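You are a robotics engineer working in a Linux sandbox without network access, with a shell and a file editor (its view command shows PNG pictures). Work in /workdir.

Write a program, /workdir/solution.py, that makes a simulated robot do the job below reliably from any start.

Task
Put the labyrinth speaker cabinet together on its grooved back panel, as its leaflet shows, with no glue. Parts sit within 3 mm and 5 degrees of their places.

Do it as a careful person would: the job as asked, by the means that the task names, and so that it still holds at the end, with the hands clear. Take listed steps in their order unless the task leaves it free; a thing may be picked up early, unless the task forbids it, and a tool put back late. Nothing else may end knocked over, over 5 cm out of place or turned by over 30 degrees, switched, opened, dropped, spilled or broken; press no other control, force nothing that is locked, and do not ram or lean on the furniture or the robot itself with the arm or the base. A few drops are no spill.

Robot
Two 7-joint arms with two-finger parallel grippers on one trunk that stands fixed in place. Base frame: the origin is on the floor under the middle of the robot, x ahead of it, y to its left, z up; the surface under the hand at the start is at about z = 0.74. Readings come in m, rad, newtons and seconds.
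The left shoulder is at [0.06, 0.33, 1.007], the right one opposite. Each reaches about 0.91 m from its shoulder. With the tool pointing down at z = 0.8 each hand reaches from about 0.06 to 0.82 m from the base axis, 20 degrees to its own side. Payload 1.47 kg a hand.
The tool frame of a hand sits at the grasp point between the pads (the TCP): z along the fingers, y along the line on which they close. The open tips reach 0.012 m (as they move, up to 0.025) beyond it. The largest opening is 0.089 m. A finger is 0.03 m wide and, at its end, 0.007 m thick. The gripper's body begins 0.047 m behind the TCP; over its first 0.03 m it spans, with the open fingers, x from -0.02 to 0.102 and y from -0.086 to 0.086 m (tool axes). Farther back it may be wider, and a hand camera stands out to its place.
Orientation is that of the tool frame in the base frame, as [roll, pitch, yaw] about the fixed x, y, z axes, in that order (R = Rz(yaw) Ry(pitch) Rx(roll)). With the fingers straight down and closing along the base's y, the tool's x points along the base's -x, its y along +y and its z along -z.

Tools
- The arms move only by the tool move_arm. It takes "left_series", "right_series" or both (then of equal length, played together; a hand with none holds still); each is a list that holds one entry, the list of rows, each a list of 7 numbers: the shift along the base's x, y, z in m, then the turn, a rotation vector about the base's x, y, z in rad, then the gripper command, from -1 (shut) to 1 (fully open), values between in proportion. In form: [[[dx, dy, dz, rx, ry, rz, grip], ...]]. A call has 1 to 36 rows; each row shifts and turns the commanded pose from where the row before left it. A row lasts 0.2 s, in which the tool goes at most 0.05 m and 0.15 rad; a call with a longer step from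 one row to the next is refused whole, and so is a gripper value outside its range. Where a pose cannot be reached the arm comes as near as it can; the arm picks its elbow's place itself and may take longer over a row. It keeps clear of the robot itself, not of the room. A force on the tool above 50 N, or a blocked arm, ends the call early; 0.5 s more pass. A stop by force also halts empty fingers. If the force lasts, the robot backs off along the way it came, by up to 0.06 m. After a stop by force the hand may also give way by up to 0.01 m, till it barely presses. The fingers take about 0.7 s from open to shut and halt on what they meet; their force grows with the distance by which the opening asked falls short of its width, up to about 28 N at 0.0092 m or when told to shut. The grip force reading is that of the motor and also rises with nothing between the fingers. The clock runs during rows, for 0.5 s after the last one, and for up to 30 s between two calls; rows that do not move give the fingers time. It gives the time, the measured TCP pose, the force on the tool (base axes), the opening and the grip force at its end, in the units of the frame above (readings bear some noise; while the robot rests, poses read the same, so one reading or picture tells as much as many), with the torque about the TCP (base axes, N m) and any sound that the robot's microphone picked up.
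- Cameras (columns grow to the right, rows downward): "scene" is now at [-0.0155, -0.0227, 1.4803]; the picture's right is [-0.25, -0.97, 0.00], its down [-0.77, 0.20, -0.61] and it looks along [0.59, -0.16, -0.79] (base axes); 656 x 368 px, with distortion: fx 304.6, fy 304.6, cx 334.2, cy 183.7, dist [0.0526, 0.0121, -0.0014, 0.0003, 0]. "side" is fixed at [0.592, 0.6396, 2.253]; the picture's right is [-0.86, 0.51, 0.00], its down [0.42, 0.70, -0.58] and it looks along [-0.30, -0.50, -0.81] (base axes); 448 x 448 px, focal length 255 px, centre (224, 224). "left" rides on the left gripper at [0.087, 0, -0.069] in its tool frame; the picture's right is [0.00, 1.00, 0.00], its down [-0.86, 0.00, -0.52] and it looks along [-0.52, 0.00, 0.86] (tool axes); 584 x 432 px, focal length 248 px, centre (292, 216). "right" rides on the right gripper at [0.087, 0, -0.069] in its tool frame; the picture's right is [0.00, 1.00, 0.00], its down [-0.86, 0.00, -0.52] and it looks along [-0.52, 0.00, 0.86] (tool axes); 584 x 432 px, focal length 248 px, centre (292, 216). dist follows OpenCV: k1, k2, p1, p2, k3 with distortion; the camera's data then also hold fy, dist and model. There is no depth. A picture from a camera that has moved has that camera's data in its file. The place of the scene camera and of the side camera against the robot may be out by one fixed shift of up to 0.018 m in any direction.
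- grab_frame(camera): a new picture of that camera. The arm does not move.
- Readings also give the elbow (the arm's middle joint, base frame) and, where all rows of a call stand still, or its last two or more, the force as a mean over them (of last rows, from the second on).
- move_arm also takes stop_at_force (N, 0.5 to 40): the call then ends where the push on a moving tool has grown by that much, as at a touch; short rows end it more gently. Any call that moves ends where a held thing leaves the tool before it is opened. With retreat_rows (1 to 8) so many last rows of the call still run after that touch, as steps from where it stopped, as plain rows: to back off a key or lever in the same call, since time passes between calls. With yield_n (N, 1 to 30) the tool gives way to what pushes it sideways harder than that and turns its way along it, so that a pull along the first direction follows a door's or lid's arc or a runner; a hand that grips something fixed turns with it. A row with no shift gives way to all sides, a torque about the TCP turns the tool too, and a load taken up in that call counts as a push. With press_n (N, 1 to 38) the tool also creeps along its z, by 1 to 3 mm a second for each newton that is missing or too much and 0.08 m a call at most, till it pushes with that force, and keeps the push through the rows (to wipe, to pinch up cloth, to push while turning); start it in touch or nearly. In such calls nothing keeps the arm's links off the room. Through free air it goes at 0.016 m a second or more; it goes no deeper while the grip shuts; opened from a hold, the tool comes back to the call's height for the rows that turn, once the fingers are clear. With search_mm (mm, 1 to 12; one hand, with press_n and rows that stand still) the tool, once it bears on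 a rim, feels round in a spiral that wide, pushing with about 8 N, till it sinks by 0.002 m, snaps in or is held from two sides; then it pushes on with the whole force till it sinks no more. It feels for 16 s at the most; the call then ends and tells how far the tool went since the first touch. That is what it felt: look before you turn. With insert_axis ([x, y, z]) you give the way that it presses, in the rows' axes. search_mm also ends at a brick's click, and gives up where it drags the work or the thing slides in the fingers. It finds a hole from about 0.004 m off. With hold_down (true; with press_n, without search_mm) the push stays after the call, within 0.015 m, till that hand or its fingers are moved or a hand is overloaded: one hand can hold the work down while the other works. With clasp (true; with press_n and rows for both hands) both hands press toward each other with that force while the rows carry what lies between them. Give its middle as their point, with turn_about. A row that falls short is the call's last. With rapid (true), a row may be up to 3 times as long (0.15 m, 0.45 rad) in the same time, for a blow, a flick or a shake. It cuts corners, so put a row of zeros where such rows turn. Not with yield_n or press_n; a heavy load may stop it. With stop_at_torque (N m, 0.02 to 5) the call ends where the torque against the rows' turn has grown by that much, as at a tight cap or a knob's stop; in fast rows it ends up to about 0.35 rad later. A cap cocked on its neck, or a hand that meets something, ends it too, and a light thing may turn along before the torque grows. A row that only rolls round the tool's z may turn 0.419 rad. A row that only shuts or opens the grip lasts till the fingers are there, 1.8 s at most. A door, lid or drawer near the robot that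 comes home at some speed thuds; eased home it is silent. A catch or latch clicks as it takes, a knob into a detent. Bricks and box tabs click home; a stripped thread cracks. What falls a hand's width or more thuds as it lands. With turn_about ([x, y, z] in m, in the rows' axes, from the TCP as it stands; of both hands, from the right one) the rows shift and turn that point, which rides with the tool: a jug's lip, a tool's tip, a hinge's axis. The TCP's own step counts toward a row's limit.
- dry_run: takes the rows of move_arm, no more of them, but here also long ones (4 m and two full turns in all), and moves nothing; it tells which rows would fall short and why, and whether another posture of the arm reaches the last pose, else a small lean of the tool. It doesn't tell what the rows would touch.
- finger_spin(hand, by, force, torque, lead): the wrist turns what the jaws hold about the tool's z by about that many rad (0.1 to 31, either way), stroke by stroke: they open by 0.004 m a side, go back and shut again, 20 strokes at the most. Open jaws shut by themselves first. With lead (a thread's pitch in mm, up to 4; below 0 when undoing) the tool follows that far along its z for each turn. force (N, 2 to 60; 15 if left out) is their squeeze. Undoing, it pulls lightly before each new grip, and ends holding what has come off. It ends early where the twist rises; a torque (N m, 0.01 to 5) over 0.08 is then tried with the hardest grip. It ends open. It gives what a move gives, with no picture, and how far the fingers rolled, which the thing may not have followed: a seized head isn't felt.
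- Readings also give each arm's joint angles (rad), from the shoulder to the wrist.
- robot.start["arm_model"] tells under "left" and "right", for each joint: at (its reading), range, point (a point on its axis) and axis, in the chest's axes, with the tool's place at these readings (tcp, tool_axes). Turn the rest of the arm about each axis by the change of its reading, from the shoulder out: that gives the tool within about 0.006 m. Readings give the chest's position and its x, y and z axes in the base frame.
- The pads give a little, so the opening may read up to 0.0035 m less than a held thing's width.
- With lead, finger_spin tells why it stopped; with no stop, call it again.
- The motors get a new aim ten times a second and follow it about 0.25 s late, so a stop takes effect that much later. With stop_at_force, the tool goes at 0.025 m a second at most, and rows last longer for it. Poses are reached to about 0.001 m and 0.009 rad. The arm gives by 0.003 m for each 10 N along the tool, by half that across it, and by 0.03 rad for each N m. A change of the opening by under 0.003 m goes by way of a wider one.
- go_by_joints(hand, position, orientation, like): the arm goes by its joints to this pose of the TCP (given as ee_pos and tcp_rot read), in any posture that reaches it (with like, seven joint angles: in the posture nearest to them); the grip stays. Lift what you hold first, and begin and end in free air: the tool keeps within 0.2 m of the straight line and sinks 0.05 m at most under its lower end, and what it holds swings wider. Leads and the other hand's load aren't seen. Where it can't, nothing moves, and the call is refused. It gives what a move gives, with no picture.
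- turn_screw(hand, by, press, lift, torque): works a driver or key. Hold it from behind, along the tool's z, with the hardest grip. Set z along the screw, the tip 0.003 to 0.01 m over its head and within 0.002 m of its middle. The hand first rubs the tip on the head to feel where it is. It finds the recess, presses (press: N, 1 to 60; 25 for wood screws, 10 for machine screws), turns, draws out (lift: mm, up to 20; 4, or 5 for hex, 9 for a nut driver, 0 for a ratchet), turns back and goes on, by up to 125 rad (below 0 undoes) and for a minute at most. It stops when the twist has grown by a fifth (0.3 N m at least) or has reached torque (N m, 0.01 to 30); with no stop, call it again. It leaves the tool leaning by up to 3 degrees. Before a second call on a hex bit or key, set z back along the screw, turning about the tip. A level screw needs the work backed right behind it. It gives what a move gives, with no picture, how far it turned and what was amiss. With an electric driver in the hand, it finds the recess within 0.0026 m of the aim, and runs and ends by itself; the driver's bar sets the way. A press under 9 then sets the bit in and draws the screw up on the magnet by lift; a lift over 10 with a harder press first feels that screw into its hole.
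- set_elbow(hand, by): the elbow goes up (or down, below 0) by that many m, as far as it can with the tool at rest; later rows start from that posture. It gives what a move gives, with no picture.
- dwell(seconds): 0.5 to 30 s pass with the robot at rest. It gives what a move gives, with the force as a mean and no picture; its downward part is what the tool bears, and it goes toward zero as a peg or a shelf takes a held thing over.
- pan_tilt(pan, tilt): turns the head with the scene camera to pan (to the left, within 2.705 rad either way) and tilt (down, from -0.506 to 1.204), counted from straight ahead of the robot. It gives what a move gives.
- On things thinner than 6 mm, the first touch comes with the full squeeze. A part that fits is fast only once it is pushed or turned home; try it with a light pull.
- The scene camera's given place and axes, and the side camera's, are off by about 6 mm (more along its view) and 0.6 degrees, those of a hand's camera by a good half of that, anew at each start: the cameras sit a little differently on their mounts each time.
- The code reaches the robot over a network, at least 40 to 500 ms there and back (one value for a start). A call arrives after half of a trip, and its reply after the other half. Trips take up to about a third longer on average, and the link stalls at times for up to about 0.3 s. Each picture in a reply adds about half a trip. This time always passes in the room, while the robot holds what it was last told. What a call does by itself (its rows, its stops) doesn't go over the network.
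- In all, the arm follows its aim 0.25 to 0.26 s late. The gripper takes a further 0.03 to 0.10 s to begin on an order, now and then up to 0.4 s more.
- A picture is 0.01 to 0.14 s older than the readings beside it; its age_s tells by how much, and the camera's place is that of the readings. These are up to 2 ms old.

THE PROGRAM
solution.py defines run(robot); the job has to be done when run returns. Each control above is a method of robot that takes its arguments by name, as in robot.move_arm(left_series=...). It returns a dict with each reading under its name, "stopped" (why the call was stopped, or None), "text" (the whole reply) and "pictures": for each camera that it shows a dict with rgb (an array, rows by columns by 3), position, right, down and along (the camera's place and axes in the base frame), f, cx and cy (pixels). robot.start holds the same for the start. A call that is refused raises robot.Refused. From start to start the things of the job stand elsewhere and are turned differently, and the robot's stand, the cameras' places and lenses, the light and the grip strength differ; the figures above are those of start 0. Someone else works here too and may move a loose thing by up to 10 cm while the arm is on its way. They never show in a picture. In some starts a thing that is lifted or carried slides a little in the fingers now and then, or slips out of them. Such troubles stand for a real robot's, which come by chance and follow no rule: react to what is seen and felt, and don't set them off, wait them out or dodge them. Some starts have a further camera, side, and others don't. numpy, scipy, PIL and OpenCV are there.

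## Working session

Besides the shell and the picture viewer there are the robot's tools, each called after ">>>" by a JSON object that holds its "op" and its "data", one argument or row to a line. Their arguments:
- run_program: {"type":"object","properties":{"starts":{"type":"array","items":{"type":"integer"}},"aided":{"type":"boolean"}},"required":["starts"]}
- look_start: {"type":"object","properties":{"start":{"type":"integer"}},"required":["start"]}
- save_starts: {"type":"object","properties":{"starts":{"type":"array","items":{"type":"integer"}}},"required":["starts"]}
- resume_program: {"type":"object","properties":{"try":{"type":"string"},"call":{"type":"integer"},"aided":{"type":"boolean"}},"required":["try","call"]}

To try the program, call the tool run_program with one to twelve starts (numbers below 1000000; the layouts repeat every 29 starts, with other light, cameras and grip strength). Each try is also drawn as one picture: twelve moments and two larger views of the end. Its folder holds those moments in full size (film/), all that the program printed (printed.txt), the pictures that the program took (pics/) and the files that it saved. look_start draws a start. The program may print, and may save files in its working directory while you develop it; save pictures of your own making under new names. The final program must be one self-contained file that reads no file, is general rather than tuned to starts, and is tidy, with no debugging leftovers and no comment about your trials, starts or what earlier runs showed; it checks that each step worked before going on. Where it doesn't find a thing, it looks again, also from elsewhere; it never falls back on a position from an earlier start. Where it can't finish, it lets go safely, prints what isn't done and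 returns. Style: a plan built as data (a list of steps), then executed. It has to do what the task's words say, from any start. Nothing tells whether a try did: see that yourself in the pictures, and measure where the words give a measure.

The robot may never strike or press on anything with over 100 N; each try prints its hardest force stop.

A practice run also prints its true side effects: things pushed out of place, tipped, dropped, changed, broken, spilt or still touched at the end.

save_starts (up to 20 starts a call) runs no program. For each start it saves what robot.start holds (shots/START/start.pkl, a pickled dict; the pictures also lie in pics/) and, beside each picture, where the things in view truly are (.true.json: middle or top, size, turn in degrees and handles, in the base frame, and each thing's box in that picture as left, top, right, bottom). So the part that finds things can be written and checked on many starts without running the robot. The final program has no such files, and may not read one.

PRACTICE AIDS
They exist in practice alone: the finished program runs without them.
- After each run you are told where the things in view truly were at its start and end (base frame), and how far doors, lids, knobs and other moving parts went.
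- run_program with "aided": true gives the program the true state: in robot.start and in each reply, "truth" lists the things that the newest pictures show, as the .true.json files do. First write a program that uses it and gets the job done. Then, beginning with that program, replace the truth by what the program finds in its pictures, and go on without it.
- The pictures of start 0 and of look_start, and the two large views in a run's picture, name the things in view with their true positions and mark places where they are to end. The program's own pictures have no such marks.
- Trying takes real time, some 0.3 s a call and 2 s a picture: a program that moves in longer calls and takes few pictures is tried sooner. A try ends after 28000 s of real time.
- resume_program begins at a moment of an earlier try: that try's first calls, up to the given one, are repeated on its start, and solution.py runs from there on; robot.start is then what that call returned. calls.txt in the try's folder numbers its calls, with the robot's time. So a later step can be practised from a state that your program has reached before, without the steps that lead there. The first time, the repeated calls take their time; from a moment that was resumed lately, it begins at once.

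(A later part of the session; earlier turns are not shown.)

View /workdir/runs/048_start324/film.png

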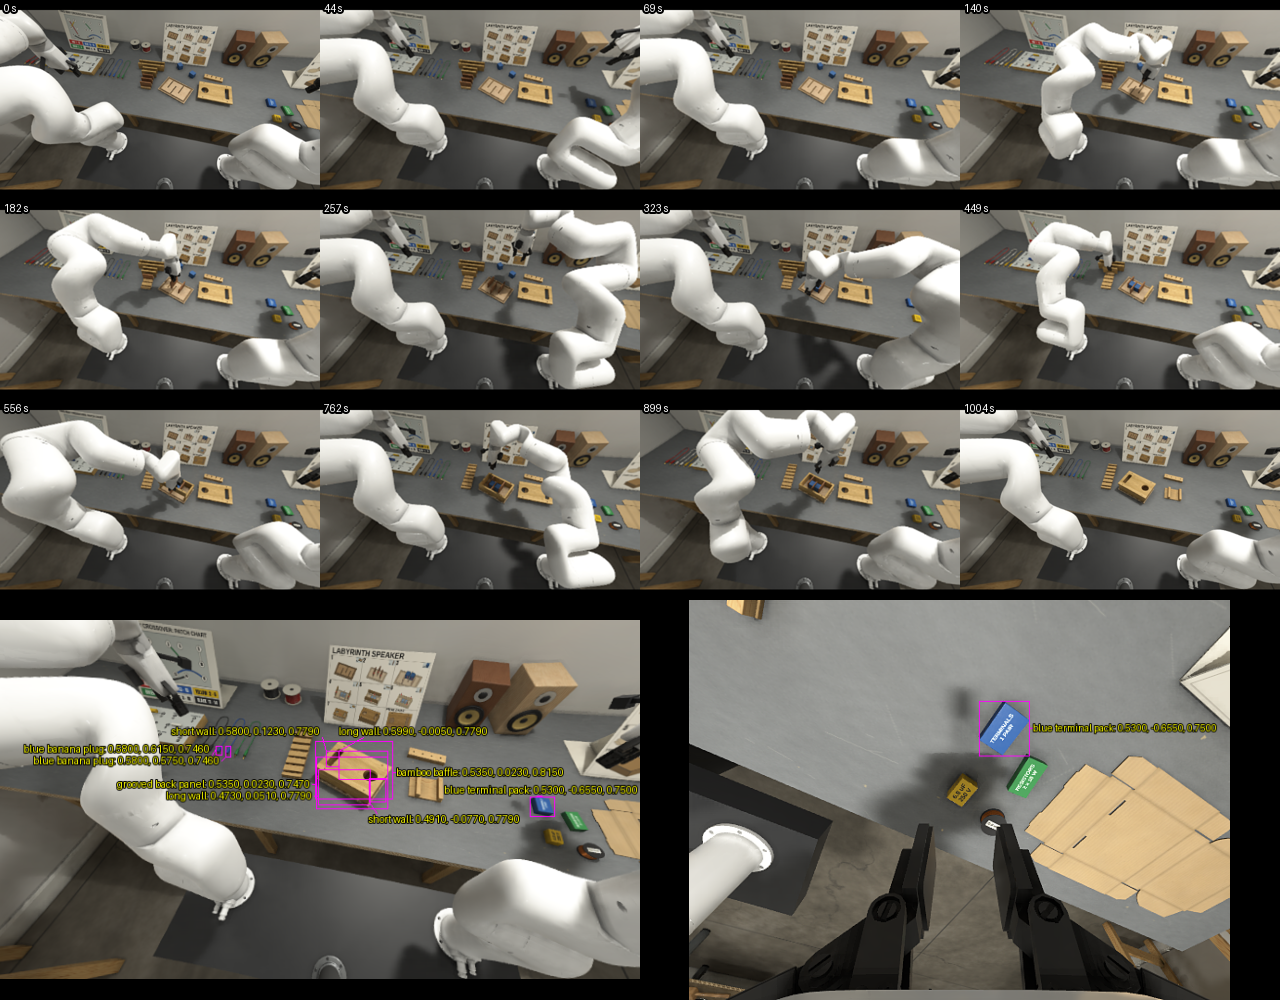

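>>> {"op": "run_program", "data": {
  "starts": [328,329,330,331,332,333,334,335,336,337,338,339]
}}

```text
start 328: the program ran to its end; ended at 875 s after 558 calls; force stops 0; side effects: none; picture: runs/049_start328/film.png
truly, at the start (base frame, m): grooved back panel middle [0.541, -0.128, 0.747], turned -100.0 degrees; long wall middle [0.756, 0.177, 0.778], turned -95.0 degrees; long wall middle [0.716, 0.181, 0.778], turned -95.0 degrees; short wall middle [0.676, 0.184, 0.778], turned -95.0 degrees; short wall middle [0.636, 0.187, 0.778], turned -95.0 degrees; walnut divider middle [0.597, 0.191, 0.778], turned -95.0 degrees; walnut divider middle [0.557, 0.194, 0.778], turned -95.0 degrees; walnut divider middle [0.517, 0.197, 0.778], turned -95.0 degrees; foam damper middle [0.721, -0.024, 0.763], turned -114.0 degrees; foam damper middle [0.694, -0.145, 0.763], turned 100.0 degrees; bamboo baffle middle [0.524, -0.424, 0.774], turned -109.0 degrees; panel rack middle [0.636, 0.187, 0.75], turned -95.0 degrees; green banana plug middle [0.53, 0.395, 0.746], turned -90.0 degrees; green banana plug middle [0.53, 0.435, 0.746], turned -90.0 degrees; green lead middle [0.654, 0.415, 0.742]; blue banana plug middle [0.53, 0.475, 0.746], turned -90.0 degrees
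truly, at the end (base frame, m): grooved back panel middle [0.542, -0.129, 0.747], turned -101.0 degrees; long wall middle [0.61, -0.142, 0.779], turned -101.0 degrees; long wall middle [0.474, -0.116, 0.779], turned 79.0 degrees; short wall middle [0.521, -0.236, 0.779], turned 169.0 degrees; short wall middle [0.561, -0.022, 0.779], turned -11.0 degrees; walnut divider middle [0.512, -0.187, 0.779], turned 169.0 degrees; walnut divider middle [0.557, -0.145, 0.779], turned 169.0 degrees; walnut divider middle [0.53, -0.089, 0.779], turned 169.0 degrees; foam damper middle [0.535, -0.165, 0.778], turned -101.0 degrees; foam damper middle [0.544, -0.116, 0.778], turned 80.0 degrees; short dowel middle [0.625, -0.058, 0.808], turned -104.0 degrees; short dowel middle [0.594, -0.226, 0.808], turned -86.0 degrees; short dowel middle [0.458, -0.2, 0.808], turned -115.0 degrees; short dowel middle [0.489, -0.033, 0.808], turned -101.0 degrees; bamboo baffle middle [0.541, -0.129, 0.815], turned -101.0 degrees; black banana plug middle [0.53, 0.595, 0.746], turned -90.0 degrees
second long wall: the back panel is not where it was
The cabinet is assembled.

start 329: the program ran to its end; ended at 804 s after 515 calls; force stops 0; side effects: none; picture: runs/049_start329/film.png
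truly, at the start (base frame, m): grooved back panel middle [0.429, -0.03, 0.747], turned 21.0 degrees; long wall middle [0.629, 0.25, 0.778], turned -86.0 degrees; long wall middle [0.589, 0.247, 0.778], turned -86.0 degrees; short wall middle [0.549, 0.244, 0.778], turned -86.0 degrees; short wall middle [0.509, 0.242, 0.778], turned -86.0 degrees; walnut divider middle [0.469, 0.239, 0.778], turned -86.0 degrees; walnut divider middle [0.429, 0.236, 0.778], turned -86.0 degrees; walnut divider middle [0.389, 0.233, 0.778], turned -86.0 degrees; foam damper middle [0.689, 0.08, 0.763], turned -64.0 degrees; foam damper middle [0.697, -0.313, 0.763], turned -27.0 degrees; short dowel middle [0.701, -0.061, 0.764], turned -82.0 degrees; short dowel middle [0.706, -0.096, 0.764], turned -82.0 degrees; short dowel middle [0.711, -0.132, 0.764], turned -82.0 degrees; short dowel middle [0.715, -0.168, 0.764], turned -82.0 degrees; bamboo baffle middle [0.539, -0.247, 0.774], turned -104.0 degrees; panel rest middle [0.54, -0.242, 0.754], turned -104.0 degrees
truly, at the end (base frame, m): grooved back panel middle [0.425, -0.033, 0.747], turned 20.0 degrees; long wall middle [0.401, 0.032, 0.779], turned -160.0 degrees; long wall middle [0.449, -0.098, 0.779], turned -160.0 degrees; short wall middle [0.527, 0.005, 0.779], turned 110.0 degrees; short wall middle [0.323, -0.071, 0.779], turned 110.0 degrees; walnut divider middle [0.49, -0.028, 0.779], turned 110.0 degrees; walnut divider middle [0.43, -0.011, 0.779], turned 110.0 degrees; walnut divider middle [0.396, -0.063, 0.779], turned 110.0 degrees; foam damper middle [0.413, -0.037, 0.778], turned 20.0 degrees; foam damper middle [0.46, -0.019, 0.778], turned 20.0 degrees; bamboo baffle middle [0.426, -0.033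, 0.815], turned 20.0 degrees; blue terminal pack middle [0.48, -0.605, 0.75], turned -3.0 degrees; green banana plug middle [0.53, 0.585, 0.746], turned -90.0 degrees; blue banana plug middle [0.53, 0.625, 0.746], turned -90.0 degrees; green banana plug middle [0.53, 0.545, 0.746], turned -90.0 degrees; blue banana plug middle [0.53, 0.665, 0.746], turned -90.0 degrees
truly, parts that move: kit box inner wall turns from 90 (shut) to 0 (open) degrees: 0 at the start, 0 to 0 on the way, 0 at the end
The cabinet is assembled.

start 330: the program ran to its end; ended at 800 s after 536 calls; force stops 0; side effects: none; picture: runs/049_start330/film.png
truly, at the start (base frame, m): grooved back panel middle [0.49, -0.034, 0.747], turned 34.0 degrees; long wall middle [0.695, 0.249, 0.778], turned -74.0 degrees; long wall middle [0.656, 0.238, 0.778], turned -74.0 degrees; short wall middle [0.618, 0.227, 0.778], turned -74.0 degrees; short wall middle [0.58, 0.216, 0.778], turned -74.0 degrees; walnut divider middle [0.541, 0.205, 0.778], turned -74.0 degrees; walnut divider middle [0.503, 0.193, 0.778], turned -74.0 degrees; walnut divider middle [0.464, 0.182, 0.778], turned -74.0 degrees; foam damper middle [0.691, -0.002, 0.763], turned -103.0 degrees; foam damper middle [0.764, 0.023, 0.763], turned -20.0 degrees; short dowel middle [0.742, -0.173, 0.764], turned -71.0 degrees; short dowel middle [0.754, -0.208, 0.764], turned -71.0 degrees; bamboo baffle middle [0.484, -0.383, 0.774], turned -61.0 degrees; panel rack middle [0.58, 0.216, 0.75], turned -74.0 degrees; green banana plug middle [0.53, 0.445, 0.746], turned -90.0 degrees; green banana plug middle [0.53, 0.485, 0.746], turned -90.0 degrees
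truly, at the end (base frame, m): grooved back panel middle [0.491, -0.036, 0.747], turned 34.0 degrees; long wall middle [0.452, 0.021, 0.779], turned 34.0 degrees; long wall middle [0.53, -0.093, 0.779], turned -146.0 degrees; short wall middle [0.581, 0.025, 0.779], turned -56.0 degrees; short wall middle [0.401, -0.097, 0.779], turned -56.0 degrees; walnut divider middle [0.553, -0.016, 0.779], turned -56.0 degrees; walnut divider middle [0.491, -0.014, 0.779], turned -56.0 degrees; walnut divider middle [0.47, -0.072, 0.779], turned -56.0 degrees; foam damper middle [0.481, -0.043, 0.778], turned -146.0 degrees; foam damper middle [0.521, -0.014, 0.778], turned 35.0 degrees; bamboo baffle middle [0.491, -0.036, 0.815], turned 34.0 degrees; black banana plug middle [0.53, 0.605, 0.746], turned -90.0 degrees; blue banana plug middle [0.53, 0.565, 0.746], turned -90.0 degrees; black banana plug middle [0.53, 0.645, 0.746], turned -90.0 degrees; blue banana plug middle [0.53, 0.525, 0.746], turned -90.0 degrees; blue terminal pack middle [0.48, -0.705, 0.75], turned -3.0 degrees
The cabinet is assembled.

start 331: the program ran to its end; ended at 1041 s after 608 calls; force stops 0; side effects: none; picture: runs/049_start331/film.png
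truly, at the start (base frame, m): grooved back panel middle [0.501, -0.189, 0.747], turned 18.0 degrees; long wall middle [0.772, 0.2, 0.778], turned -82.0 degrees; long wall middle [0.732, 0.194, 0.778], turned -82.0 degrees; short wall middle [0.692, 0.188, 0.778], turned -82.0 degrees; short wall middle [0.653, 0.182, 0.778], turned -82.0 degrees; walnut divider middle [0.613, 0.177, 0.778], turned -82.0 degrees; walnut divider middle [0.574, 0.171, 0.778], turned -82.0 degrees; walnut divider middle [0.534, 0.165, 0.778], turned -82.0 degrees; foam damper middle [0.698, -0.064, 0.763], turned 129.0 degrees; foam damper middle [0.517, 0.008, 0.763], turned 53.0 degrees; short dowel middle [0.743, -0.214, 0.764], turned -80.0 degrees; short dowel middle [0.749, -0.25, 0.764], turned -80.0 degrees; short dowel middle [0.756, -0.285, 0.764], turned -80.0 degrees; short dowel middle [0.762, -0.32, 0.764], turned -80.0 degrees; bamboo baffle middle [0.604, -0.395, 0.774], turned -98.0 degrees; black banana plug middle [0.53, 0.595, 0.746], turned -90.0 degrees
truly, at the end (base frame, m): grooved back panel middle [0.5, -0.191, 0.747], turned 18.0 degrees; long wall middle [0.479, -0.125, 0.779], turned 18.0 degrees; long wall middle [0.521, -0.257, 0.779], turned 18.0 degrees; short wall middle [0.604, -0.158, 0.779], turned -72.0 degrees; short wall middle [0.396, -0.224, 0.779], turned 108.0 degrees; walnut divider middle [0.565, -0.19, 0.779], turned -72.0 degrees; walnut divider middle [0.506, -0.17, 0.779], turned -72.0 degrees; walnut divider middle [0.469, -0.22, 0.779], turned -72.0 degrees; foam damper middle [0.536, -0.18, 0.778], turned -163.0 degrees; foam damper middle [0.488, -0.195, 0.778], turned 18.0 degrees; bamboo baffle middle [0.5, -0.191, 0.815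], turned 18.0 degrees; black banana plug middle [0.53, 0.595, 0.746], turned -90.0 degrees; black banana plug middle [0.53, 0.555, 0.746], turned -90.0 degrees; blue banana plug middle [0.53, 0.515, 0.746], turned -90.0 degrees; blue banana plug middle [0.53, 0.475, 0.746], turned -90.0 degrees; blue terminal pack middle [0.48, -0.755, 0.75], turned -3.0 degrees
second long wall: the long wall does not sit in its place
The cabinet is assembled.

start 332: the program ran to its end; ended at 830 s after 529 calls; force stops 0; side effects: none; picture: runs/049_start332/film.png
truly, at the start (base frame, m): grooved back panel middle [0.499, -0.15, 0.747], turned -53.0 degrees; long wall middle [0.708, 0.165, 0.778], turned -80.0 degrees; long wall middle [0.669, 0.158, 0.778], turned -80.0 degrees; short wall middle [0.63, 0.151, 0.778], turned -80.0 degrees; short wall middle [0.59, 0.144, 0.778], turned -80.0 degrees; walnut divider middle [0.551, 0.137, 0.778], turned -80.0 degrees; walnut divider middle [0.511, 0.13, 0.778], turned -80.0 degrees; walnut divider middle [0.472, 0.122, 0.778], turned -80.0 degrees; foam damper middle [0.704, -0.058, 0.763], turned -25.0 degrees; foam damper middle [0.775, 0.163, 0.763], turned 175.0 degrees; short dowel middle [0.72, -0.244, 0.764], turned -84.0 degrees; bamboo baffle middle [0.543, -0.473, 0.774], turned -76.0 degrees; panel rack middle [0.59, 0.144, 0.75], turned -80.0 degrees; green banana plug middle [0.53, 0.345, 0.746], turned -90.0 degrees; green banana plug middle [0.53, 0.385, 0.746], turned -90.0 degrees; yellow capacitor middle [0.36, -0.805, 0.75], turned -6.0 degrees
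truly, at the end (base frame, m): grooved back panel middle [0.496, -0.147, 0.747], turned -53.0 degrees; long wall middle [0.551, -0.105, 0.779], turned -53.0 degrees; long wall middle [0.441, -0.189, 0.779], turned -53.0 degrees; short wall middle [0.562, -0.234, 0.779], turned 37.0 degrees; short wall middle [0.43, -0.06, 0.779], turned -143.0 degrees; walnut divider middle [0.519, -0.208, 0.779], turned -143.0 degrees; walnut divider middle [0.518, -0.146, 0.779], turned -143.0 degrees; walnut divider middle [0.459, -0.128, 0.779], turned -143.0 degrees; foam damper middle [0.489, -0.136, 0.778], turned -53.0 degrees; foam damper middle [0.519, -0.177, 0.778], turned 127.0 degrees; bamboo baffle middle [0.496, -0.147, 0.815], turned -53.0 degrees; black banana plug middle [0.53, 0.545, 0.746], turned -90.0 degrees; black banana plug middle [0.53, 0.505, 0.746], turned -90.0 degrees; panel rest middle [0.542, -0.468, 0.754], turned -76.0 degrees; blue banana plug middle [0.53, 0.465, 0.746], turned -90.0 degrees; black lead middle [0.654, 0.525, 0.742]
The cabinet is assembled.

start 333: the program ran to its end; ended at 899 s after 505 calls; force stops 0; side effects: none; picture: runs/049_start333/film.png
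truly, at the start (base frame, m): grooved back panel middle [0.492, -0.076, 0.747], turned -88.0 degrees; long wall middle [0.752, 0.245, 0.778], turned -91.0 degrees; long wall middle [0.712, 0.246, 0.778], turned -91.0 degrees; short wall middle [0.672, 0.247, 0.778], turned -91.0 degrees; short wall middle [0.632, 0.248, 0.778], turned -91.0 degrees; walnut divider middle [0.592, 0.249, 0.778], turned -91.0 degrees; walnut divider middle [0.552, 0.25, 0.778], turned -91.0 degrees; walnut divider middle [0.512, 0.251, 0.778], turned -91.0 degrees; foam damper middle [0.596, 0.118, 0.763], turned -83.0 degrees; foam damper middle [0.622, -0.203, 0.763], turned -179.0 degrees; short dowel middle [0.659, -0.276, 0.764], turned -112.0 degrees; short dowel middle [0.646, -0.309, 0.764], turned -112.0 degrees; short dowel middle [0.632, -0.343, 0.764], turned -112.0 degrees; bamboo baffle middle [0.474, -0.356, 0.774], turned -89.0 degrees; panel rest middle [0.474, -0.351, 0.754], turned -89.0 degrees; panel rack middle [0.632, 0.248, 0.75], turned -91.0 degrees
truly, at the end (base frame, m): grooved back panel middle [0.493, -0.08, 0.747], turned -88.0 degrees; long wall middle [0.562, -0.077, 0.779], turned -88.0 degrees; long wall middle [0.424, -0.082, 0.779], turned 92.0 degrees; short wall middle [0.498, -0.189, 0.779], turned -178.0 degrees; short wall middle [0.489, 0.029, 0.779], turned -178.0 degrees; walnut divider middle [0.477, -0.142, 0.779], turned -178.0 degrees; walnut divider middle [0.512, -0.091, 0.779], turned -178.0 degrees; walnut divider middle [0.473, -0.043, 0.779], turned -178.0 degrees; foam damper middle [0.493, -0.067, 0.778], turned -88.0 degrees; foam damper middle [0.495, -0.116, 0.778], turned -88.0 degrees; bamboo baffle middle [0.493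, -0.08, 0.815], turned -88.0 degrees; black banana plug middle [0.53, 0.605, 0.746], turned -90.0 degrees; blue banana plug middle [0.53, 0.565, 0.746], turned -90.0 degrees; black banana plug middle [0.53, 0.645, 0.746], turned -90.0 degrees; blue banana plug middle [0.53, 0.525, 0.746], turned -90.0 degrees; blue terminal pack middle [0.48, -0.705, 0.75], turned -3.0 degrees
The cabinet is assembled.

start 334: the program ran to its end; ended at 792 s after 510 calls; force stops 0; side effects: none; picture: runs/049_start334/film.png
truly, at the start (base frame, m): grooved back panel middle [0.476, -0.041, 0.747], turned -172.0 degrees; long wall middle [0.66, 0.292, 0.778], turned -73.0 degrees; long wall middle [0.622, 0.281, 0.778], turned -73.0 degrees; short wall middle [0.584, 0.269, 0.778], turned -73.0 degrees; short wall middle [0.545, 0.257, 0.778], turned -73.0 degrees; walnut divider middle [0.507, 0.246, 0.778], turned -73.0 degrees; walnut divider middle [0.469, 0.234, 0.778], turned -73.0 degrees; walnut divider middle [0.43, 0.222, 0.778], turned -73.0 degrees; foam damper middle [0.563, 0.112, 0.763], turned -51.0 degrees; foam damper middle [0.666, 0.008, 0.763], turned 180.0 degrees; short dowel middle [0.702, -0.137, 0.764], turned -86.0 degrees; short dowel middle [0.705, -0.173, 0.764], turned -86.0 degrees; short dowel middle [0.708, -0.209, 0.764], turned -86.0 degrees; short dowel middle [0.71, -0.245, 0.764], turned -86.0 degrees; bamboo baffle middle [0.559, -0.296, 0.774], turned -87.0 degrees; panel rack middle [0.545, 0.257, 0.75], turned -73.0 degrees
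truly, at the end (base frame, m): grooved back panel middle [0.474, -0.041, 0.747], turned -172.0 degrees; long wall middle [0.483, -0.109, 0.779], turned 8.0 degrees; long wall middle [0.465, 0.028, 0.779], turned -172.0 degrees; short wall middle [0.366, -0.055, 0.779], turned 98.0 degrees; short wall middle [0.582, -0.026, 0.779], turned -82.0 degrees; walnut divider middle [0.41, -0.031, 0.779], turned -82.0 degrees; walnut divider middle [0.465, -0.061, 0.779], turned -82.0 degrees; walnut divider middle [0.509, -0.018, 0.779], turned -82.0 degrees; foam damper middle [0.488, -0.04, 0.778], turned 8.0 degrees; foam damper middle [0.438, -0.046, 0.778], turned -173.0 degrees; bamboo baffle middle [0.473, -0.041, 0.815], turned -173.0 degrees; black banana plug middle [0.53, 0.605, 0.746], turned -90.0 degrees; blue banana plug middle [0.53, 0.565, 0.746], turned -90.0 degrees; black banana plug middle [0.53, 0.645, 0.746], turned -90.0 degrees; blue banana plug middle [0.53, 0.525, 0.746], turned -90.0 degrees; blue terminal pack middle [0.48, -0.705, 0.75], turned -3.0 degrees
The cabinet is assembled.

start 335: the program did not end by itself; ended at 97 s after 55 calls; force stops 0; side effects: none; picture: runs/049_start335/film.png
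truly, at the start (base frame, m): grooved back panel middle [0.493, 0.027, 0.747], turned 153.0 degrees; long wall middle [0.76, 0.382, 0.778], turned -66.0 degrees; long wall middle [0.723, 0.365, 0.778], turned -66.0 degrees; short wall middle [0.687, 0.349, 0.778], turned -66.0 degrees; short wall middle [0.65, 0.333, 0.778], turned -66.0 degrees; walnut divider middle [0.614, 0.316, 0.778], turned -66.0 degrees; walnut divider middle [0.577, 0.3, 0.778], turned -66.0 degrees; walnut divider middle [0.541, 0.284, 0.778], turned -66.0 degrees; foam damper middle [0.747, 0.101, 0.763], turned 170.0 degrees; foam damper middle [0.758, -0.017, 0.763], turned 9.0 degrees; short dowel middle [0.733, -0.212, 0.764], turned -91.0 degrees; short dowel middle [0.733, -0.248, 0.764], turned -91.0 degrees; bamboo baffle middle [0.483, -0.265, 0.774], turned -88.0 degrees; yellow capacitor middle [0.36, -0.605, 0.75], turned -6.0 degrees; blue terminal pack middle [0.48, -0.605, 0.75], turned -3.0 degrees; green resistor pack middle [0.435, -0.685, 0.749], turned 6.0 degrees
truly, at the end (base frame, m): grooved back panel middle [0.493, 0.027, 0.747], turned 153.0 degrees; long wall middle [0.76, 0.382, 0.778], turned -66.0 degrees; long wall middle [0.723, 0.365, 0.778], turned -66.0 degrees; short wall middle [0.687, 0.349, 0.778], turned -66.0 degrees; short wall middle [0.65, 0.333, 0.778], turned -66.0 degrees; walnut divider middle [0.614, 0.316, 0.778], turned -66.0 degrees; walnut divider middle [0.577, 0.3, 0.778], turned -66.0 degrees; walnut divider middle [0.541, 0.284, 0.778], turned -66.0 degrees; foam damper middle [0.747, 0.101, 0.763], turned 170.0 degrees; foam damper middle [0.758, -0.017, 0.763], turned 9.0 degrees; bamboo baffle middle [0.483, -0.265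, 0.774], turned -88.0 degrees; blue terminal pack middle [0.48, -0.605, 0.75], turned -3.0 degrees; green resistor pack middle [0.435, -0.685, 0.749], turned 6.0 degrees; yellow capacitor middle [0.36, -0.605, 0.75], turned -6.0 degrees; black coil middle [0.33, -0.69, 0.75], turned -90.0 degrees; panel rack middle [0.65, 0.333, 0.75], turned -66.0 degrees

start 336: the program ran to its end; ended at 899 s after 540 calls; force stops 0; side effects: none; picture: runs/049_start336/film.png
truly, at the start (base frame, m): grooved back panel middle [0.597, -0.015, 0.747], turned -180.0 degrees; long wall middle [0.724, 0.248, 0.778], turned -82.0 degrees; long wall middle [0.684, 0.242, 0.778], turned -82.0 degrees; short wall middle [0.645, 0.237, 0.778], turned -82.0 degrees; short wall middle [0.605, 0.231, 0.778], turned -82.0 degrees; walnut divider middle [0.566, 0.225, 0.778], turned -82.0 degrees; walnut divider middle [0.526, 0.22, 0.778], turned -82.0 degrees; walnut divider middle [0.487, 0.214, 0.778], turned -82.0 degrees; foam damper middle [0.837, 0.343, 0.763], turned 70.0 degrees; foam damper middle [0.763, -0.302, 0.763], turned -156.0 degrees; short dowel middle [0.664, -0.222, 0.764], turned -79.0 degrees; short dowel middle [0.671, -0.257, 0.764], turned -79.0 degrees; bamboo baffle middle [0.5, -0.317, 0.774], turned -104.0 degrees; yellow capacitor middle [0.36, -0.655, 0.75], turned -6.0 degrees; black coil middle [0.33, -0.74, 0.75], turned -90.0 degrees; blue terminal pack middle [0.48, -0.655, 0.75], turned -3.0 degrees
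truly, at the end (base frame, m): grooved back panel middle [0.594, -0.016, 0.747], turned -180.0 degrees; long wall middle [0.594, -0.085, 0.779], turned 0.0 degrees; long wall middle [0.594, 0.053, 0.779], turned -180.0 degrees; short wall middle [0.485, -0.016, 0.779], turned 90.0 degrees; short wall middle [0.703, -0.015, 0.779], turned -90.0 degrees; walnut divider middle [0.532, 0.002, 0.779], turned 90.0 degrees; walnut divider middle [0.582, -0.034, 0.779], turned 90.0 degrees; walnut divider middle [0.632, 0.003, 0.779], turned 90.0 degrees; foam damper middle [0.557, -0.017, 0.778], turned 0.0 degrees; foam damper middle [0.607, -0.015, 0.778], turned -180.0 degrees; bamboo baffle middle [0.594, -0.016, 0.815], turned -180.0 degrees; blue banana plug middle [0.53, 0.615, 0.746], turned -90.0 degrees; blue banana plug middle [0.53, 0.575, 0.746], turned -90.0 degrees; blue terminal pack middle [0.48, -0.655, 0.75], turned -3.0 degrees; black banana plug middle [0.53, 0.655, 0.746], turned -90.0 degrees; green banana plug middle [0.53, 0.535, 0.746], turned -90.0 degrees
The cabinet is assembled.

start 337: the program ran to its end; ended at 874 s after 533 calls; force stops 0; side effects: none; picture: runs/049_start337/film.png
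truly, at the start (base frame, m): grooved back panel middle [0.577, -0.17, 0.747], turned 101.0 degrees; long wall middle [0.69, 0.245, 0.778], turned -65.0 degrees; long wall middle [0.654, 0.229, 0.778], turned -65.0 degrees; short wall middle [0.618, 0.212, 0.778], turned -65.0 degrees; short wall middle [0.581, 0.195, 0.778], turned -65.0 degrees; walnut divider middle [0.545, 0.178, 0.778], turned -65.0 degrees; walnut divider middle [0.509, 0.161, 0.778], turned -65.0 degrees; walnut divider middle [0.472, 0.144, 0.778], turned -65.0 degrees; foam damper middle [0.736, -0.09, 0.763], turned -15.0 degrees; foam damper middle [0.752, -0.417, 0.763], turned -87.0 degrees; bamboo baffle middle [0.559, -0.395, 0.774], turned -103.0 degrees; panel rest middle [0.56, -0.39, 0.754], turned -103.0 degrees; black banana plug middle [0.58, 0.555, 0.746], turned -90.0 degrees; blue banana plug middle [0.58, 0.515, 0.746], turned -90.0 degrees; black banana plug middle [0.58, 0.595, 0.746], turned -90.0 degrees; blue banana plug middle [0.58, 0.475, 0.746], turned -90.0 degrees
truly, at the end (base frame, m): grooved back panel middle [0.58, -0.172, 0.747], turned 101.0 degrees; long wall middle [0.512, -0.185, 0.779], turned -79.0 degrees; long wall middle [0.648, -0.16, 0.779], turned -79.0 degrees; short wall middle [0.56, -0.065, 0.779], turned 11.0 degrees; short wall middle [0.601, -0.28, 0.779], turned -169.0 degrees; walnut divider middle [0.586, -0.108, 0.779], turned 11.0 degrees; walnut divider middle [0.559, -0.164, 0.779], turned -169.0 degrees; walnut divider middle [0.605, -0.206, 0.779], turned -169.0 degrees; foam damper middle [0.583, -0.186, 0.778], turned -79.0 degrees; foam damper middle [0.573, -0.135, 0.778], turned -79.0 degrees; bamboo baffle middle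 [0.581, -0.172, 0.815], turned 101.0 degrees; black banana plug middle [0.58, 0.595, 0.746], turned -90.0 degrees; black banana plug middle [0.58, 0.555, 0.746], turned -90.0 degrees; blue banana plug middle [0.58, 0.515, 0.746], turned -90.0 degrees; blue terminal pack middle [0.53, -0.755, 0.75], turned -3.0 degrees; blue banana plug middle [0.58, 0.475, 0.746], turned -90.0 degrees
The cabinet is assembled.

start 338: the program ran to its end; ended at 836 s after 540 calls; force stops 0; side effects: none; picture: runs/049_start338/film.png
truly, at the start (base frame, m): grooved back panel middle [0.415, -0.051, 0.747], turned 177.0 degrees; long wall middle [0.742, 0.242, 0.778], turned -70.0 degrees; long wall middle [0.704, 0.229, 0.778], turned -70.0 degrees; short wall middle [0.667, 0.215, 0.778], turned -70.0 degrees; short wall middle [0.629, 0.202, 0.778], turned -70.0 degrees; walnut divider middle [0.592, 0.188, 0.778], turned -70.0 degrees; walnut divider middle [0.554, 0.175, 0.778], turned -70.0 degrees; walnut divider middle [0.516, 0.161, 0.778], turned -70.0 degrees; foam damper middle [0.623, 0.015, 0.763], turned -137.0 degrees; foam damper middle [0.7, -0.046, 0.763], turned -25.0 degrees; short dowel middle [0.705, -0.161, 0.764], turned -96.0 degrees; short dowel middle [0.701, -0.197, 0.764], turned -96.0 degrees; short dowel middle [0.698, -0.232, 0.764], turned -96.0 degrees; short dowel middle [0.694, -0.268, 0.764], turned -96.0 degrees; bamboo baffle middle [0.551, -0.354, 0.774], turned -79.0 degrees; panel rack middle [0.629, 0.202, 0.75], turned -70.0 degrees
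truly, at the end (base frame, m): grooved back panel middle [0.414, -0.052, 0.747], turned 177.0 degrees; long wall middle [0.411, -0.121, 0.779], turned -3.0 degrees; long wall middle [0.418, 0.017, 0.779], turned -3.0 degrees; short wall middle [0.305, -0.047, 0.779], turned -93.0 degrees; short wall middle [0.523, -0.057, 0.779], turned -93.0 degrees; walnut divider middle [0.353, -0.03, 0.779], turned -93.0 degrees; walnut divider middle [0.401, -0.07, 0.779], turned -93.0 degrees; walnut divider middle [0.453, -0.035, 0.779], turned -93.0 degrees; foam damper middle [0.428, -0.052, 0.778], turned 177.0 degrees; foam damper middle [0.377, -0.05, 0.778], turned -3.0 degrees; bamboo baffle middle [0.414, -0.052, 0.815], turned 177.0 degrees; black banana plug middle [0.53, 0.605, 0.746], turned -90.0 degrees; blue banana plug middle [0.53, 0.565, 0.746], turned -90.0 degrees; black banana plug middle [0.53, 0.645, 0.746], turned -90.0 degrees; blue banana plug middle [0.53, 0.525, 0.746], turned -90.0 degrees; blue terminal pack middle [0.48, -0.705, 0.75], turned -3.0 degrees
The cabinet is assembled.

start 339: the program ran to its end; ended at 1467 s after 832 calls; force stops 0; side effects: none; picture: runs/049_start339/film.png
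truly, at the start (base frame, m): grooved back panel middle [0.469, -0.06, 0.747], turned -110.0 degrees; long wall middle [0.748, 0.196, 0.778], turned -77.0 degrees; long wall middle [0.709, 0.187, 0.778], turned -77.0 degrees; short wall middle [0.67, 0.177, 0.778], turned -77.0 degrees; short wall middle [0.631, 0.168, 0.778], turned -77.0 degrees; walnut divider middle [0.592, 0.159, 0.778], turned -77.0 degrees; walnut divider middle [0.553, 0.15, 0.778], turned -77.0 degrees; walnut divider middle [0.514, 0.141, 0.778], turned -77.0 degrees; foam damper middle [0.685, 0.002, 0.763], turned 75.0 degrees; foam damper middle [0.7, -0.09, 0.763], turned 111.0 degrees; short dowel middle [0.699, -0.235, 0.764], turned -75.0 degrees; bamboo baffle middle [0.514, -0.358, 0.774], turned -68.0 degrees; yellow capacitor middle [0.36, -0.705, 0.75], turned -6.0 degrees; blue terminal pack middle [0.48, -0.705, 0.75], turned -3.0 degrees; black coil middle [0.33, -0.79, 0.75], turned -90.0 degrees; green resistor pack middle [0.435, -0.785, 0.749], turned 6.0 degrees
truly, at the end (base frame, m): grooved back panel middle [0.467, -0.062, 0.747], turned -110.0 degrees; long wall middle [0.533, -0.085, 0.779], turned -110.0 degrees; long wall middle [0.403, -0.038, 0.779], turned -110.0 degrees; short wall middle [0.43, -0.164, 0.779], turned -20.0 degrees; short wall middle [0.505, 0.041, 0.779], turned -20.0 degrees; walnut divider middle [0.481, -0.079, 0.779], turned -20.0 degrees; walnut divider middle [0.429, -0.114, 0.779], turned -20.0 degrees; walnut divider middle [0.463, -0.019, 0.779], turned -20.0 degrees; foam damper middle [0.473, -0.049, 0.778], turned 70.0 degrees; foam damper middle [0.454, -0.097, 0.778], turned -110.0 degrees; bamboo baffle middle [0.468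, -0.062, 0.815], turned -110.0 degrees; black banana plug middle [0.53, 0.605, 0.746], turned -90.0 degrees; blue banana plug middle [0.53, 0.565, 0.746], turned -90.0 degrees; black banana plug middle [0.53, 0.645, 0.746], turned -90.0 degrees; blue banana plug middle [0.53, 0.525, 0.746], turned -90.0 degrees; blue terminal pack middle [0.48, -0.705, 0.75], turned -3.0 degrees
second damper: the damper is not where it was
second damper: the damper has left the fingers
second damper: the back panel does not take the damper
second divider: the divider is hemmed in
second divider: the divider does not come between the fingers
second divider: the divider is hemmed in
second divider: the divider is not under the fingertips
The cabinet is assembled.
```

```bash
cd /workdir && ls -la runs/049_start335 runs/049_start335/pics | head -50; cat runs/049_start335/printed.txt; tail -8 runs/049_start335/calls.txt | cut -c1-220; echo; sed -n 50,62p runs/049_start334/calls.txt | cut -c1-200; free -m; dmesg 2>/dev/null | tail -5
```

```text
runs/049_start335:
total 1604
drwxr-xr-x   4 agent agent    4096 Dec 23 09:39 .
drwxr-xr-x 128 agent agent    4096 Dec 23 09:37 ..
-rw-r--r--   1 agent agent    1051 Jan  1  1970 calls.txt
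drwxr-xr-x   2 agent agent    4096 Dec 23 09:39 film
-rw-r--r--   1 agent agent 1503418 Jan  1  1970 film.png
drwxr-xr-x   2 agent agent    4096 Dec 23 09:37 pics
-rw-r--r--   1 agent agent       0 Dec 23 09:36 printed.txt
-rw-r--r--   1 agent agent  114534 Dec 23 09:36 solution.py

runs/049_start335/pics:
total 6440
drwxr-xr-x 2 agent agent   4096 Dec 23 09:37 .
drwxr-xr-x 4 agent agent   4096 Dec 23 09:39 ..
-rw-r--r-- 1 agent agent    197 Jan  1  1970 000_left.json
-rw-r--r-- 1 agent agent 319889 Jan  1  1970 000_left.png
-rw-r--r-- 1 agent agent    198 Jan  1  1970 000_right.json
-rw-r--r-- 1 agent agent 333745 Jan  1  1970 000_right.png
-rw-r--r-- 1 agent agent    278 Jan  1  1970 000_scene.json
-rw-r--r-- 1 agent agent 311912 Jan  1  1970 000_scene.png
-rw-r--r-- 1 agent agent    197 Jan  1  1970 000_side.json
-rw-r--r-- 1 agent agent 317450 Jan  1  1970 000_side.png
-rw-r--r-- 1 agent agent    197 Jan  1  1970 006_left.json
-rw-r--r-- 1 agent agent 316753 Jan  1  1970 006_left.png
-rw-r--r-- 1 agent agent    198 Jan  1  1970 010_left.json
-rw-r--r-- 1 agent agent 322061 Jan  1  1970 010_left.png
-rw-r--r-- 1 agent agent    197 Jan  1  1970 014_left.json
-rw-r--r-- 1 agent agent 306351 Jan  1  1970 014_left.png
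-rw-r--r-- 1 agent agent    197 Jan  1  1970 020_right.json
-rw-r--r-- 1 agent agent 330006 Jan  1  1970 020_right.png
-rw-r--r-- 1 agent agent    198 Jan  1  1970 023_right.json
-rw-r--r-- 1 agent agent 329702 Jan  1  1970 023_right.png
-rw-r--r-- 1 agent agent    198 Jan  1  1970 027_right.json
-rw-r--r-- 1 agent agent 319605 Jan  1  1970 027_right.png
-rw-r--r-- 1 agent agent    197 Jan  1  1970 032_right.json
-rw-r--r-- 1 agent agent 344533 Jan  1  1970 032_right.png
-rw-r--r-- 1 agent agent    199 Jan  1  1970 035_right.json
-rw-r--r-- 1 agent agent 347418 Jan  1  1970 035_right.png
-rw-r--r-- 1 agent agent    202 Jan  1  1970 039_right.json
-rw-r--r-- 1 agent agent 343750 Jan  1  1970 039_right.png
-rw-r--r-- 1 agent agent    200 Jan  1  1970 043_right.json
-rw-r--r-- 1 agent agent 340733 Jan  1  1970 043_right.png
-rw-r--r-- 1 agent agent    198 Jan  1  1970 046_right.json
-rw-r--r-- 1 agent agent 320937 Jan  1  1970 046_right.png
-rw-r--r-- 1 agent agent    196 Jan  1  1970 054_left.json
-rw-r--r-- 1 agent agent 315728 Jan  1  1970 054_left.png
-rw-r--r-- 1 agent agent    199 Jan  1  1970 057_left.json
-rw-r--r-- 1 agent agent 308665 Jan  1  1970 057_left.png
-rw-r--r-- 1 agent agent    200 Jan  1  1970 061_left.json
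48 88.4 s move_arm
49 88.7 s grab_frame
50 89.2 s dry_run
51 92.4 s move_arm
52 92.8 s grab_frame
53 93.2 s dry_run
54 96.7 s move_arm
55 97.0 s grab_frame

50 75.2 s grab_frame
51 75.4 s dry_run
52 78.4 s move_arm
53 78.5 s grab_frame
54 78.6 s dry_run
55 81.8 s move_arm
56 81.9 s grab_frame
57 112.0 s dry_run
58 116.7 s move_arm
59 116.7 s grab_frame
60 117.9 s move_arm
61 120.5 s move_arm
62 121.5 s move_arm
               total        used        free      shared  buff/cache   available
Mem:            3987         325        3720          13         130        3661
Swap:              0           0           0
```

```bash
cd /workdir && cat src/d_search.py
```

```text
# ---------------------------------------------------------------- searching for things

DIRECTIONS = 12
LEVEL, ANY_WAY = (1, 1, 0, 0, 0, 1), (1, 1, 1, 1, 1, 1)
BENCH = np.array([[0.24, -0.60], [0.96, 0.52]])


class Sight:
    """What a view shows that the known bodies do not account for."""

    def __init__(self, view, known):
        self.view, self.camera = view, view.camera
        height, width = view.warmth.shape
        pixels = grid(np.arange(height), np.arange(width))[:, ::-1].reshape(height, width, 2)
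        self.rays = np.dstack([(pixels - view.centre) / view.focal, np.ones((height, width))]) @ self.camera[:3, :3].T
        self.hidden = ~view.in_frame(pixels) | np.isfinite(self.render(view.hands))
        warmth = view.warmth - view.arm.cast
        self.glare = view.image[..., 0] > 246
        self.tint = WOOD * ((warmth > 0.18) | self.glare) + BLUE * (warmth < -0.3)
        wood, blue = [self.render([(b.where(view.tools), b.shape.half + 1.5 * MM)
                                   for b in known if b.shape.tint == tint]) for tint in (WOOD, BLUE)]
        self.depth = np.where(self.hidden, 0, np.minimum(wood, blue))
        self.covered = np.isfinite(blue) | (np.isfinite(wood) & (self.tint != BLUE))
        shade = view.shade.mean(2)
        self.glow = np.dstack([np.maximum(warmth, -0.1) + 0.3 * shade, shade]).astype(np.float32)
        self.distance = self.edge_distances(known)

    def render(self, boxes):
        depth = np.full(self.rays.shape[:2], np.inf)
        for T, half in boxes:
            corners = self.view.project(apply(T, grid(*[(-1, 1)] * 3) * half))
            (x0, y0), (x1, y1) = np.clip([corners.min(0), corners.max(0) + 2], 0, depth.shape[::-1]).astype(int)
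            window = np.s_[y0:y1, x0:x1]
            depth[window] = np.minimum(depth[window], first_hit(self.camera[:3, 3], self.rays[window], T, half))
        return depth

    def edge_distances(self, known):
        """For each direction, every pixel's distance to the nearest unexplained edge of that direction."""
        layers = np.dstack([self.view.shade.mean(2), 1.5 * self.view.warmth])
        slopes = [cv2.Sobel(layers, cv2.CV_32F, *order) * 500 for order in ((1, 0), (0, 1))]
        stronger = np.argmax(slopes[0] ** 2 + slopes[1] ** 2, axis=2)[..., None]
        dx, dy = [np.take_along_axis(s, stronger, 2)[..., 0] for s in slopes]
        edges = cv2.Canny(dx.astype(np.int16), dy.astype(np.int16), 100, 200, L2gradient=True) > 0
        explained = np.zeros(edges.shape, np.uint8)
        for body in known:
            _, pixels, normals, _ = self.view.visible_edges(body, known)
            along = normals[:, ::-1] * (2.5, -2.5)
            strokes = np.round(np.stack([pixels - along, pixels + along], 1)).astype(np.int32)
            cv2.polylines(explained, strokes, False, 1, 3)
        edges &= (explained == 0) & ~self.hidden
        angle = np.arctan2(dx, -dy)
        off = [np.abs(wrap(angle - np.pi * k / DIRECTIONS, np.pi)) > 16 * DEG for k in range(DIRECTIONS)]
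        return np.array([cv2.distanceTransform((o | ~edges).astype(np.uint8), cv2.DIST_L2, 3) for o in off])

    def locate(self, points):
        """Pixel indices of points in the camera's frame, and whether the points would show."""
        pixels = points[..., :2] / np.maximum(points[..., 2:], 1e-3) * self.view.focal + self.view.centre
        column, row = np.moveaxis(np.clip(pixels + 0.5, 0, np.array(self.depth.shape[::-1]) - 1).astype(int), -1, 0)
        return row, column, (points[..., 2] > 0.02) & (points[..., 2] < self.depth[row, column] + 4 * MM)

    def colour_votes(self, shape, poses):
        """For each pose, the shares of the body that show its colour anew, its colour at all, and another one."""
        relative = inverse(self.camera) @ poses
        row, column, shows = self.locate(shape.core @ relative[:, :3, :3].swapaxes(1, 2) + relative[:, None, :3, 3])
        right = self.tint[row, column] == shape.tint
        return np.array([shows & right & ~self.covered[row, column], shows & right, shows & ~right]).mean(2)

    def edge_votes(self, shape, poses, blur):
        """For each pose, by how much the edges that are found outweigh those that are missing."""
        rows = shape.rows[np.linspace(0, len(shape.rows) - 1, 120).astype(int)]
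        relative = inverse(self.camera) @ poses
        turn, shift = relative[:, :3, :3].swapaxes(1, 2), relative[:, None, :3, 3]
        points, tangents = rows[:, :3] @ turn + shift, rows[:, 3:6] @ turn
        facing = np.minimum(((rows[:, 6:9] @ turn) * points).sum(2), ((rows[:, 9:12] @ turn) * points).sum(2)) < 0
        row, column, shows = self.locate(points)
        heading = tangents[..., :2] * points[..., 2:] - points[..., :2] * tangents[..., 2:]
        direction = np.round(np.arctan2(heading[..., 1], heading[..., 0]) / np.pi * DIRECTIONS).astype(int)
        spread = 0.7 + blur * self.view.focal / np.abs(points[..., 2])
        miss = self.distance[direction % DIRECTIONS, row, column] / spread
        return ((np.exp(-0.5 * miss ** 2) - 0.3) * (shows & facing)).mean(1)

    def ridge_votes(self, poses):
        """For each pose of a dowel, how well each half and each end of it stands out as an even, warm bar."""
        relative = inverse(self.camera) @ poses
        middle, along = relative[:, None, :3, 3], relative[:, None, :3, 2]
        across = unit(np.cross(middle, along))
        beyond = np.cross(across, unit(middle)) * 3 * MM * (1 + np.abs((along * unit(middle)).sum(2, keepdims=True)))
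        length, width = np.hsplit(grid((-15, -12, -6, 0, 6, 12, 15), (-5, -1.8, 0, 1.8, 5)), 2)
        points = middle + (length * along + width * across) * MM + np.fix(length / 15) * beyond
        shows = self.locate(points)[2].reshape(-1, 7, 5)
        pixels = points[..., :2] / points[..., 2:] * self.view.focal + self.view.centre
        glow, shade = np.moveaxis(self.view.sample(pixels, self.glow).reshape(-1, 7, 5, 2), 3, 0)
        bar, around = glow[:, 1:6, 1:4].mean(2), np.where(shows, glow, -np.inf)
        dark = np.maximum(shade[:, 1:6, ::4].max(2) - shade[:, 1:6, 1:4].max(2) - 0.15, 0)
        bar = bar - 0.5 * dark - 0.6 * np.abs(bar - np.median(bar, 1, keepdims=True))
        sides = np.tanh(10 * (bar - around[:, 1:6, ::4].max(2))) * (shows[:, 1:6, 2] & shows[:, 1:6, ::4].any(2))
        ends = np.tanh(10 * (bar[:, ::4] - around[:, ::6, 1:4].max(2))) * (shows[:, 1::4, 2] & shows[:, ::6, 2])
        return np.c_[sides[:, :3].mean(1), sides[:, 2:].mean(1), ends]


def rate(shape, poses, sights, blur):
    if shape is DOWEL:
        votes = sum(sight.ridge_votes(poses) for sight in sights) / min(len(sights), 3)
        return np.maximum(votes + 0.25, 0).prod(1) ** 0.25 - 0.25 + 0.05 * votes.mean(1)
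    total = np.zeros(len(poses))
    for sight in sights:
        new, _, wrong = sight.colour_votes(shape, poses)
        total += sight.edge_votes(shape, poses, blur) + 0.2 * new - 0.5 * wrong
    return total


def in_batches(function, poses):
    return np.concatenate([function(poses[i:i + 4000]) for i in range(0, len(poses), 4000)] or [[]])


def tinted(shape, points, sights):
    """Tells for each point whether it shows, and always in the shape's colour."""
    seen, refuted = np.zeros((2, *points.shape[:-1]), bool)
    for sight in sights:
        row, column, shows = sight.locate(apply(inverse(sight.camera), points))
        right = cv2.dilate((sight.tint == shape.tint).astype(np.uint8), np.ones((9, 9)))[row, column] > 0
        seen |= shows & right
        refuted |= shows & ~right
    return seen & ~refuted


def scatter(shape, T, sights, step, area, sweep):
    """The poses on a grid, level with T and turned from it about the vertical, at which the colours fit the shape."""
    places = grid(np.arange(*area[:, 0], step), np.arange(*area[:, 1], step), [T[2, 3]])
    places, radius = places[tinted(shape, places, sights)], np.linalg.norm(shape.half[:2])
    yaws = np.linspace(-sweep, sweep, 2 * int(sweep * radius / step + 6), endpoint=False)
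    poses = np.tile(np.eye(4), (len(places), len(yaws), 1, 1))
    poses[..., :3, :3] = spin(np.outer(yaws, UP)) @ T[:3, :3]
    poses[..., :3, 3] = places[:, None]
    return coloured(shape, poses.reshape(-1, 4, 4), sights)


def coloured(shape, poses, sights):
    def fits(batch):
        _, right, wrong = sum(sight.colour_votes(shape, batch) for sight in sights)
        return (right > 0.3) & (wrong < 0.3 * right)

    return poses[in_batches(fits, poses) > 0]


class Terrain:
    """The heights of the table and of what is known to stand on it."""
    cell = 2.5 * MM

    def __init__(self, bodies):
        self.size = (np.ptp(BENCH, axis=0) / self.cell).astype(int)
        eye = np.r_[BENCH.mean(0), 1e3]
        rays = grid(*map(np.arange, self.size), [0]) * self.cell + np.r_[BENCH[0], TABLE] - eye
        hits = np.min([np.ones(len(rays))] + [first_hit(eye, rays, b.where(), b.shape.half)
                                              for b in bodies if not b.in_hand()], axis=0)
        self.heights = (eye[2] + hits * rays[:, 2]).reshape(self.size)

    def height_at(self, places):
        index = np.clip((places - BENCH[0]) / self.cell + 0.5, 0, self.size - 1).astype(int)
        return self.heights[index[..., 0], index[..., 1]]

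    def bedded(self, shape, T):
        """The nearest pose in which the shape lies flat on the table or on something else."""
        lowered = self.lowered(shape, shape.laid_flat(T), T[None, :2, 3])[0]
        heights = np.r_[TABLE, self.height_at(T[:2, 3])] + shape.depth_below(lowered)
        lowered[2, 3] = min(*heights, lowered[2, 3], key=lambda z: abs(z - T[2, 3]))
        return lowered

    def lowered(self, shape, axes, places):
        """The poses at which a shape that is turned so comes to touch, when lowered at the places."""
        points = shape.skin @ axes.T
        points = points[(np.abs(shape.skin) > shape.half - 1e-6) @ np.ones(3) > 1 - (len(points) < 400)]
        points[:, :2] -= unit(points[:, :2]) * 0.15 * shape.half.min()
        poses = np.tile(pose(axes=axes), (len(places), 1, 1))
        poses[:, :3, 3] = np.c_[places, (self.height_at(places[:, None] + points[:, :2]) - points[:, 2]).max(1)]
        return poses


def strew(shape, terrain, sights, places, step, leaning):
    """The poses in which a fallen part might lie, flat on a face or leaning, and where its colour shows."""
    if leaning:
        attitudes = Rotation.random(500, 0).as_matrix()
    else:
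        yaws = np.linspace(0, np.pi, int(np.pi * shape.half.max() / step + 6), endpoint=False)
        faces = AXES[1:2] if shape is DOWEL else AXES
        attitudes = [spin(UP * yaw) @ spin(-face * np.pi / 2) for yaw in yaws for face in faces]
        attitudes += [np.eye(3)] * (shape is DOWEL)
    columns = np.c_[places, np.full(len(places), TABLE)][:, None] + np.arange(0.003, 0.1, 0.006)[:, None] * UP
    places, found = places[tinted(shape, columns, sights).any(1)], []
    for axes in attitudes:
        poses = terrain.lowered(shape, axes, places)
        low = poses[:, 2, 3] - terrain.height_at(places) < 0.075
        propped = poses[:, 2, 3] > TABLE + shape.depth_below(axes) + 3 * MM
        found.append(coloured(shape, poses[low & (propped | (not leaning))], sights))
    return np.concatenate(found)


def toppled(shape, T):
    """The poses that a part may pass through as it tips over from T, about either of its long lower edges."""
    down = -np.sign(T[2, 2])
    return np.array([T @ turned_about(shape.half * (0, side, down), AXES[0] * angle * DEG)
                     for side, angle in grid((1, -1), (0, *range(-90, 91, 12)))])


def distinct(shape, poses, scores, count, apart, by_place=False):
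    """The best poses that lie apart from each other, by their corners or by their place alone."""
    order, chosen = np.argsort(-scores)[:5000], []
    corners = apply(poses[order], shape.corners * (not by_place))
    while len(order) and len(chosen) < count:
        chosen.append(order[0])
        away = np.linalg.norm(corners - corners[0], axis=2).max(1) > apart
        order, corners = order[away], corners[away]
    return poses[chosen], scores[chosen]


def climb(shape, poses, sights, step, freedom=LEVEL, count=40):
    """Improves the best poses by ever smaller random changes, and returns them with their scores."""
    random = np.random.default_rng(0)
    scores = in_batches(lambda batch: rate(shape, batch, sights, step * 0.7), poses)
    poses, scores = distinct(shape, poses, scores, count, 2 * step)
    for size in np.geomspace(step * 0.6, 0.7 * MM, 7) if len(poses) else ():
        change = random.normal(size=(len(poses), 30, 6)) * size * freedom
        change[:, 0] = 0
        trials = np.repeat(poses[:, None], 30, axis=1)
        turn = spin(change[..., 3:].reshape(-1, 3) / shape.half.max()).reshape(-1, 30, 3, 3)
        trials[..., :3, :3] = turn @ trials[..., :3, :3]
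        trials[..., :3, 3] += change[..., :3]
        rated = rate(shape, trials.reshape(-1, 4, 4), sights, max(size, MM)).reshape(-1, 30)
        poses, scores = trials[np.arange(len(poses)), rated.argmax(1)], rated.max(1)
    return distinct(shape, poses, scores, count, 4 * MM)
```

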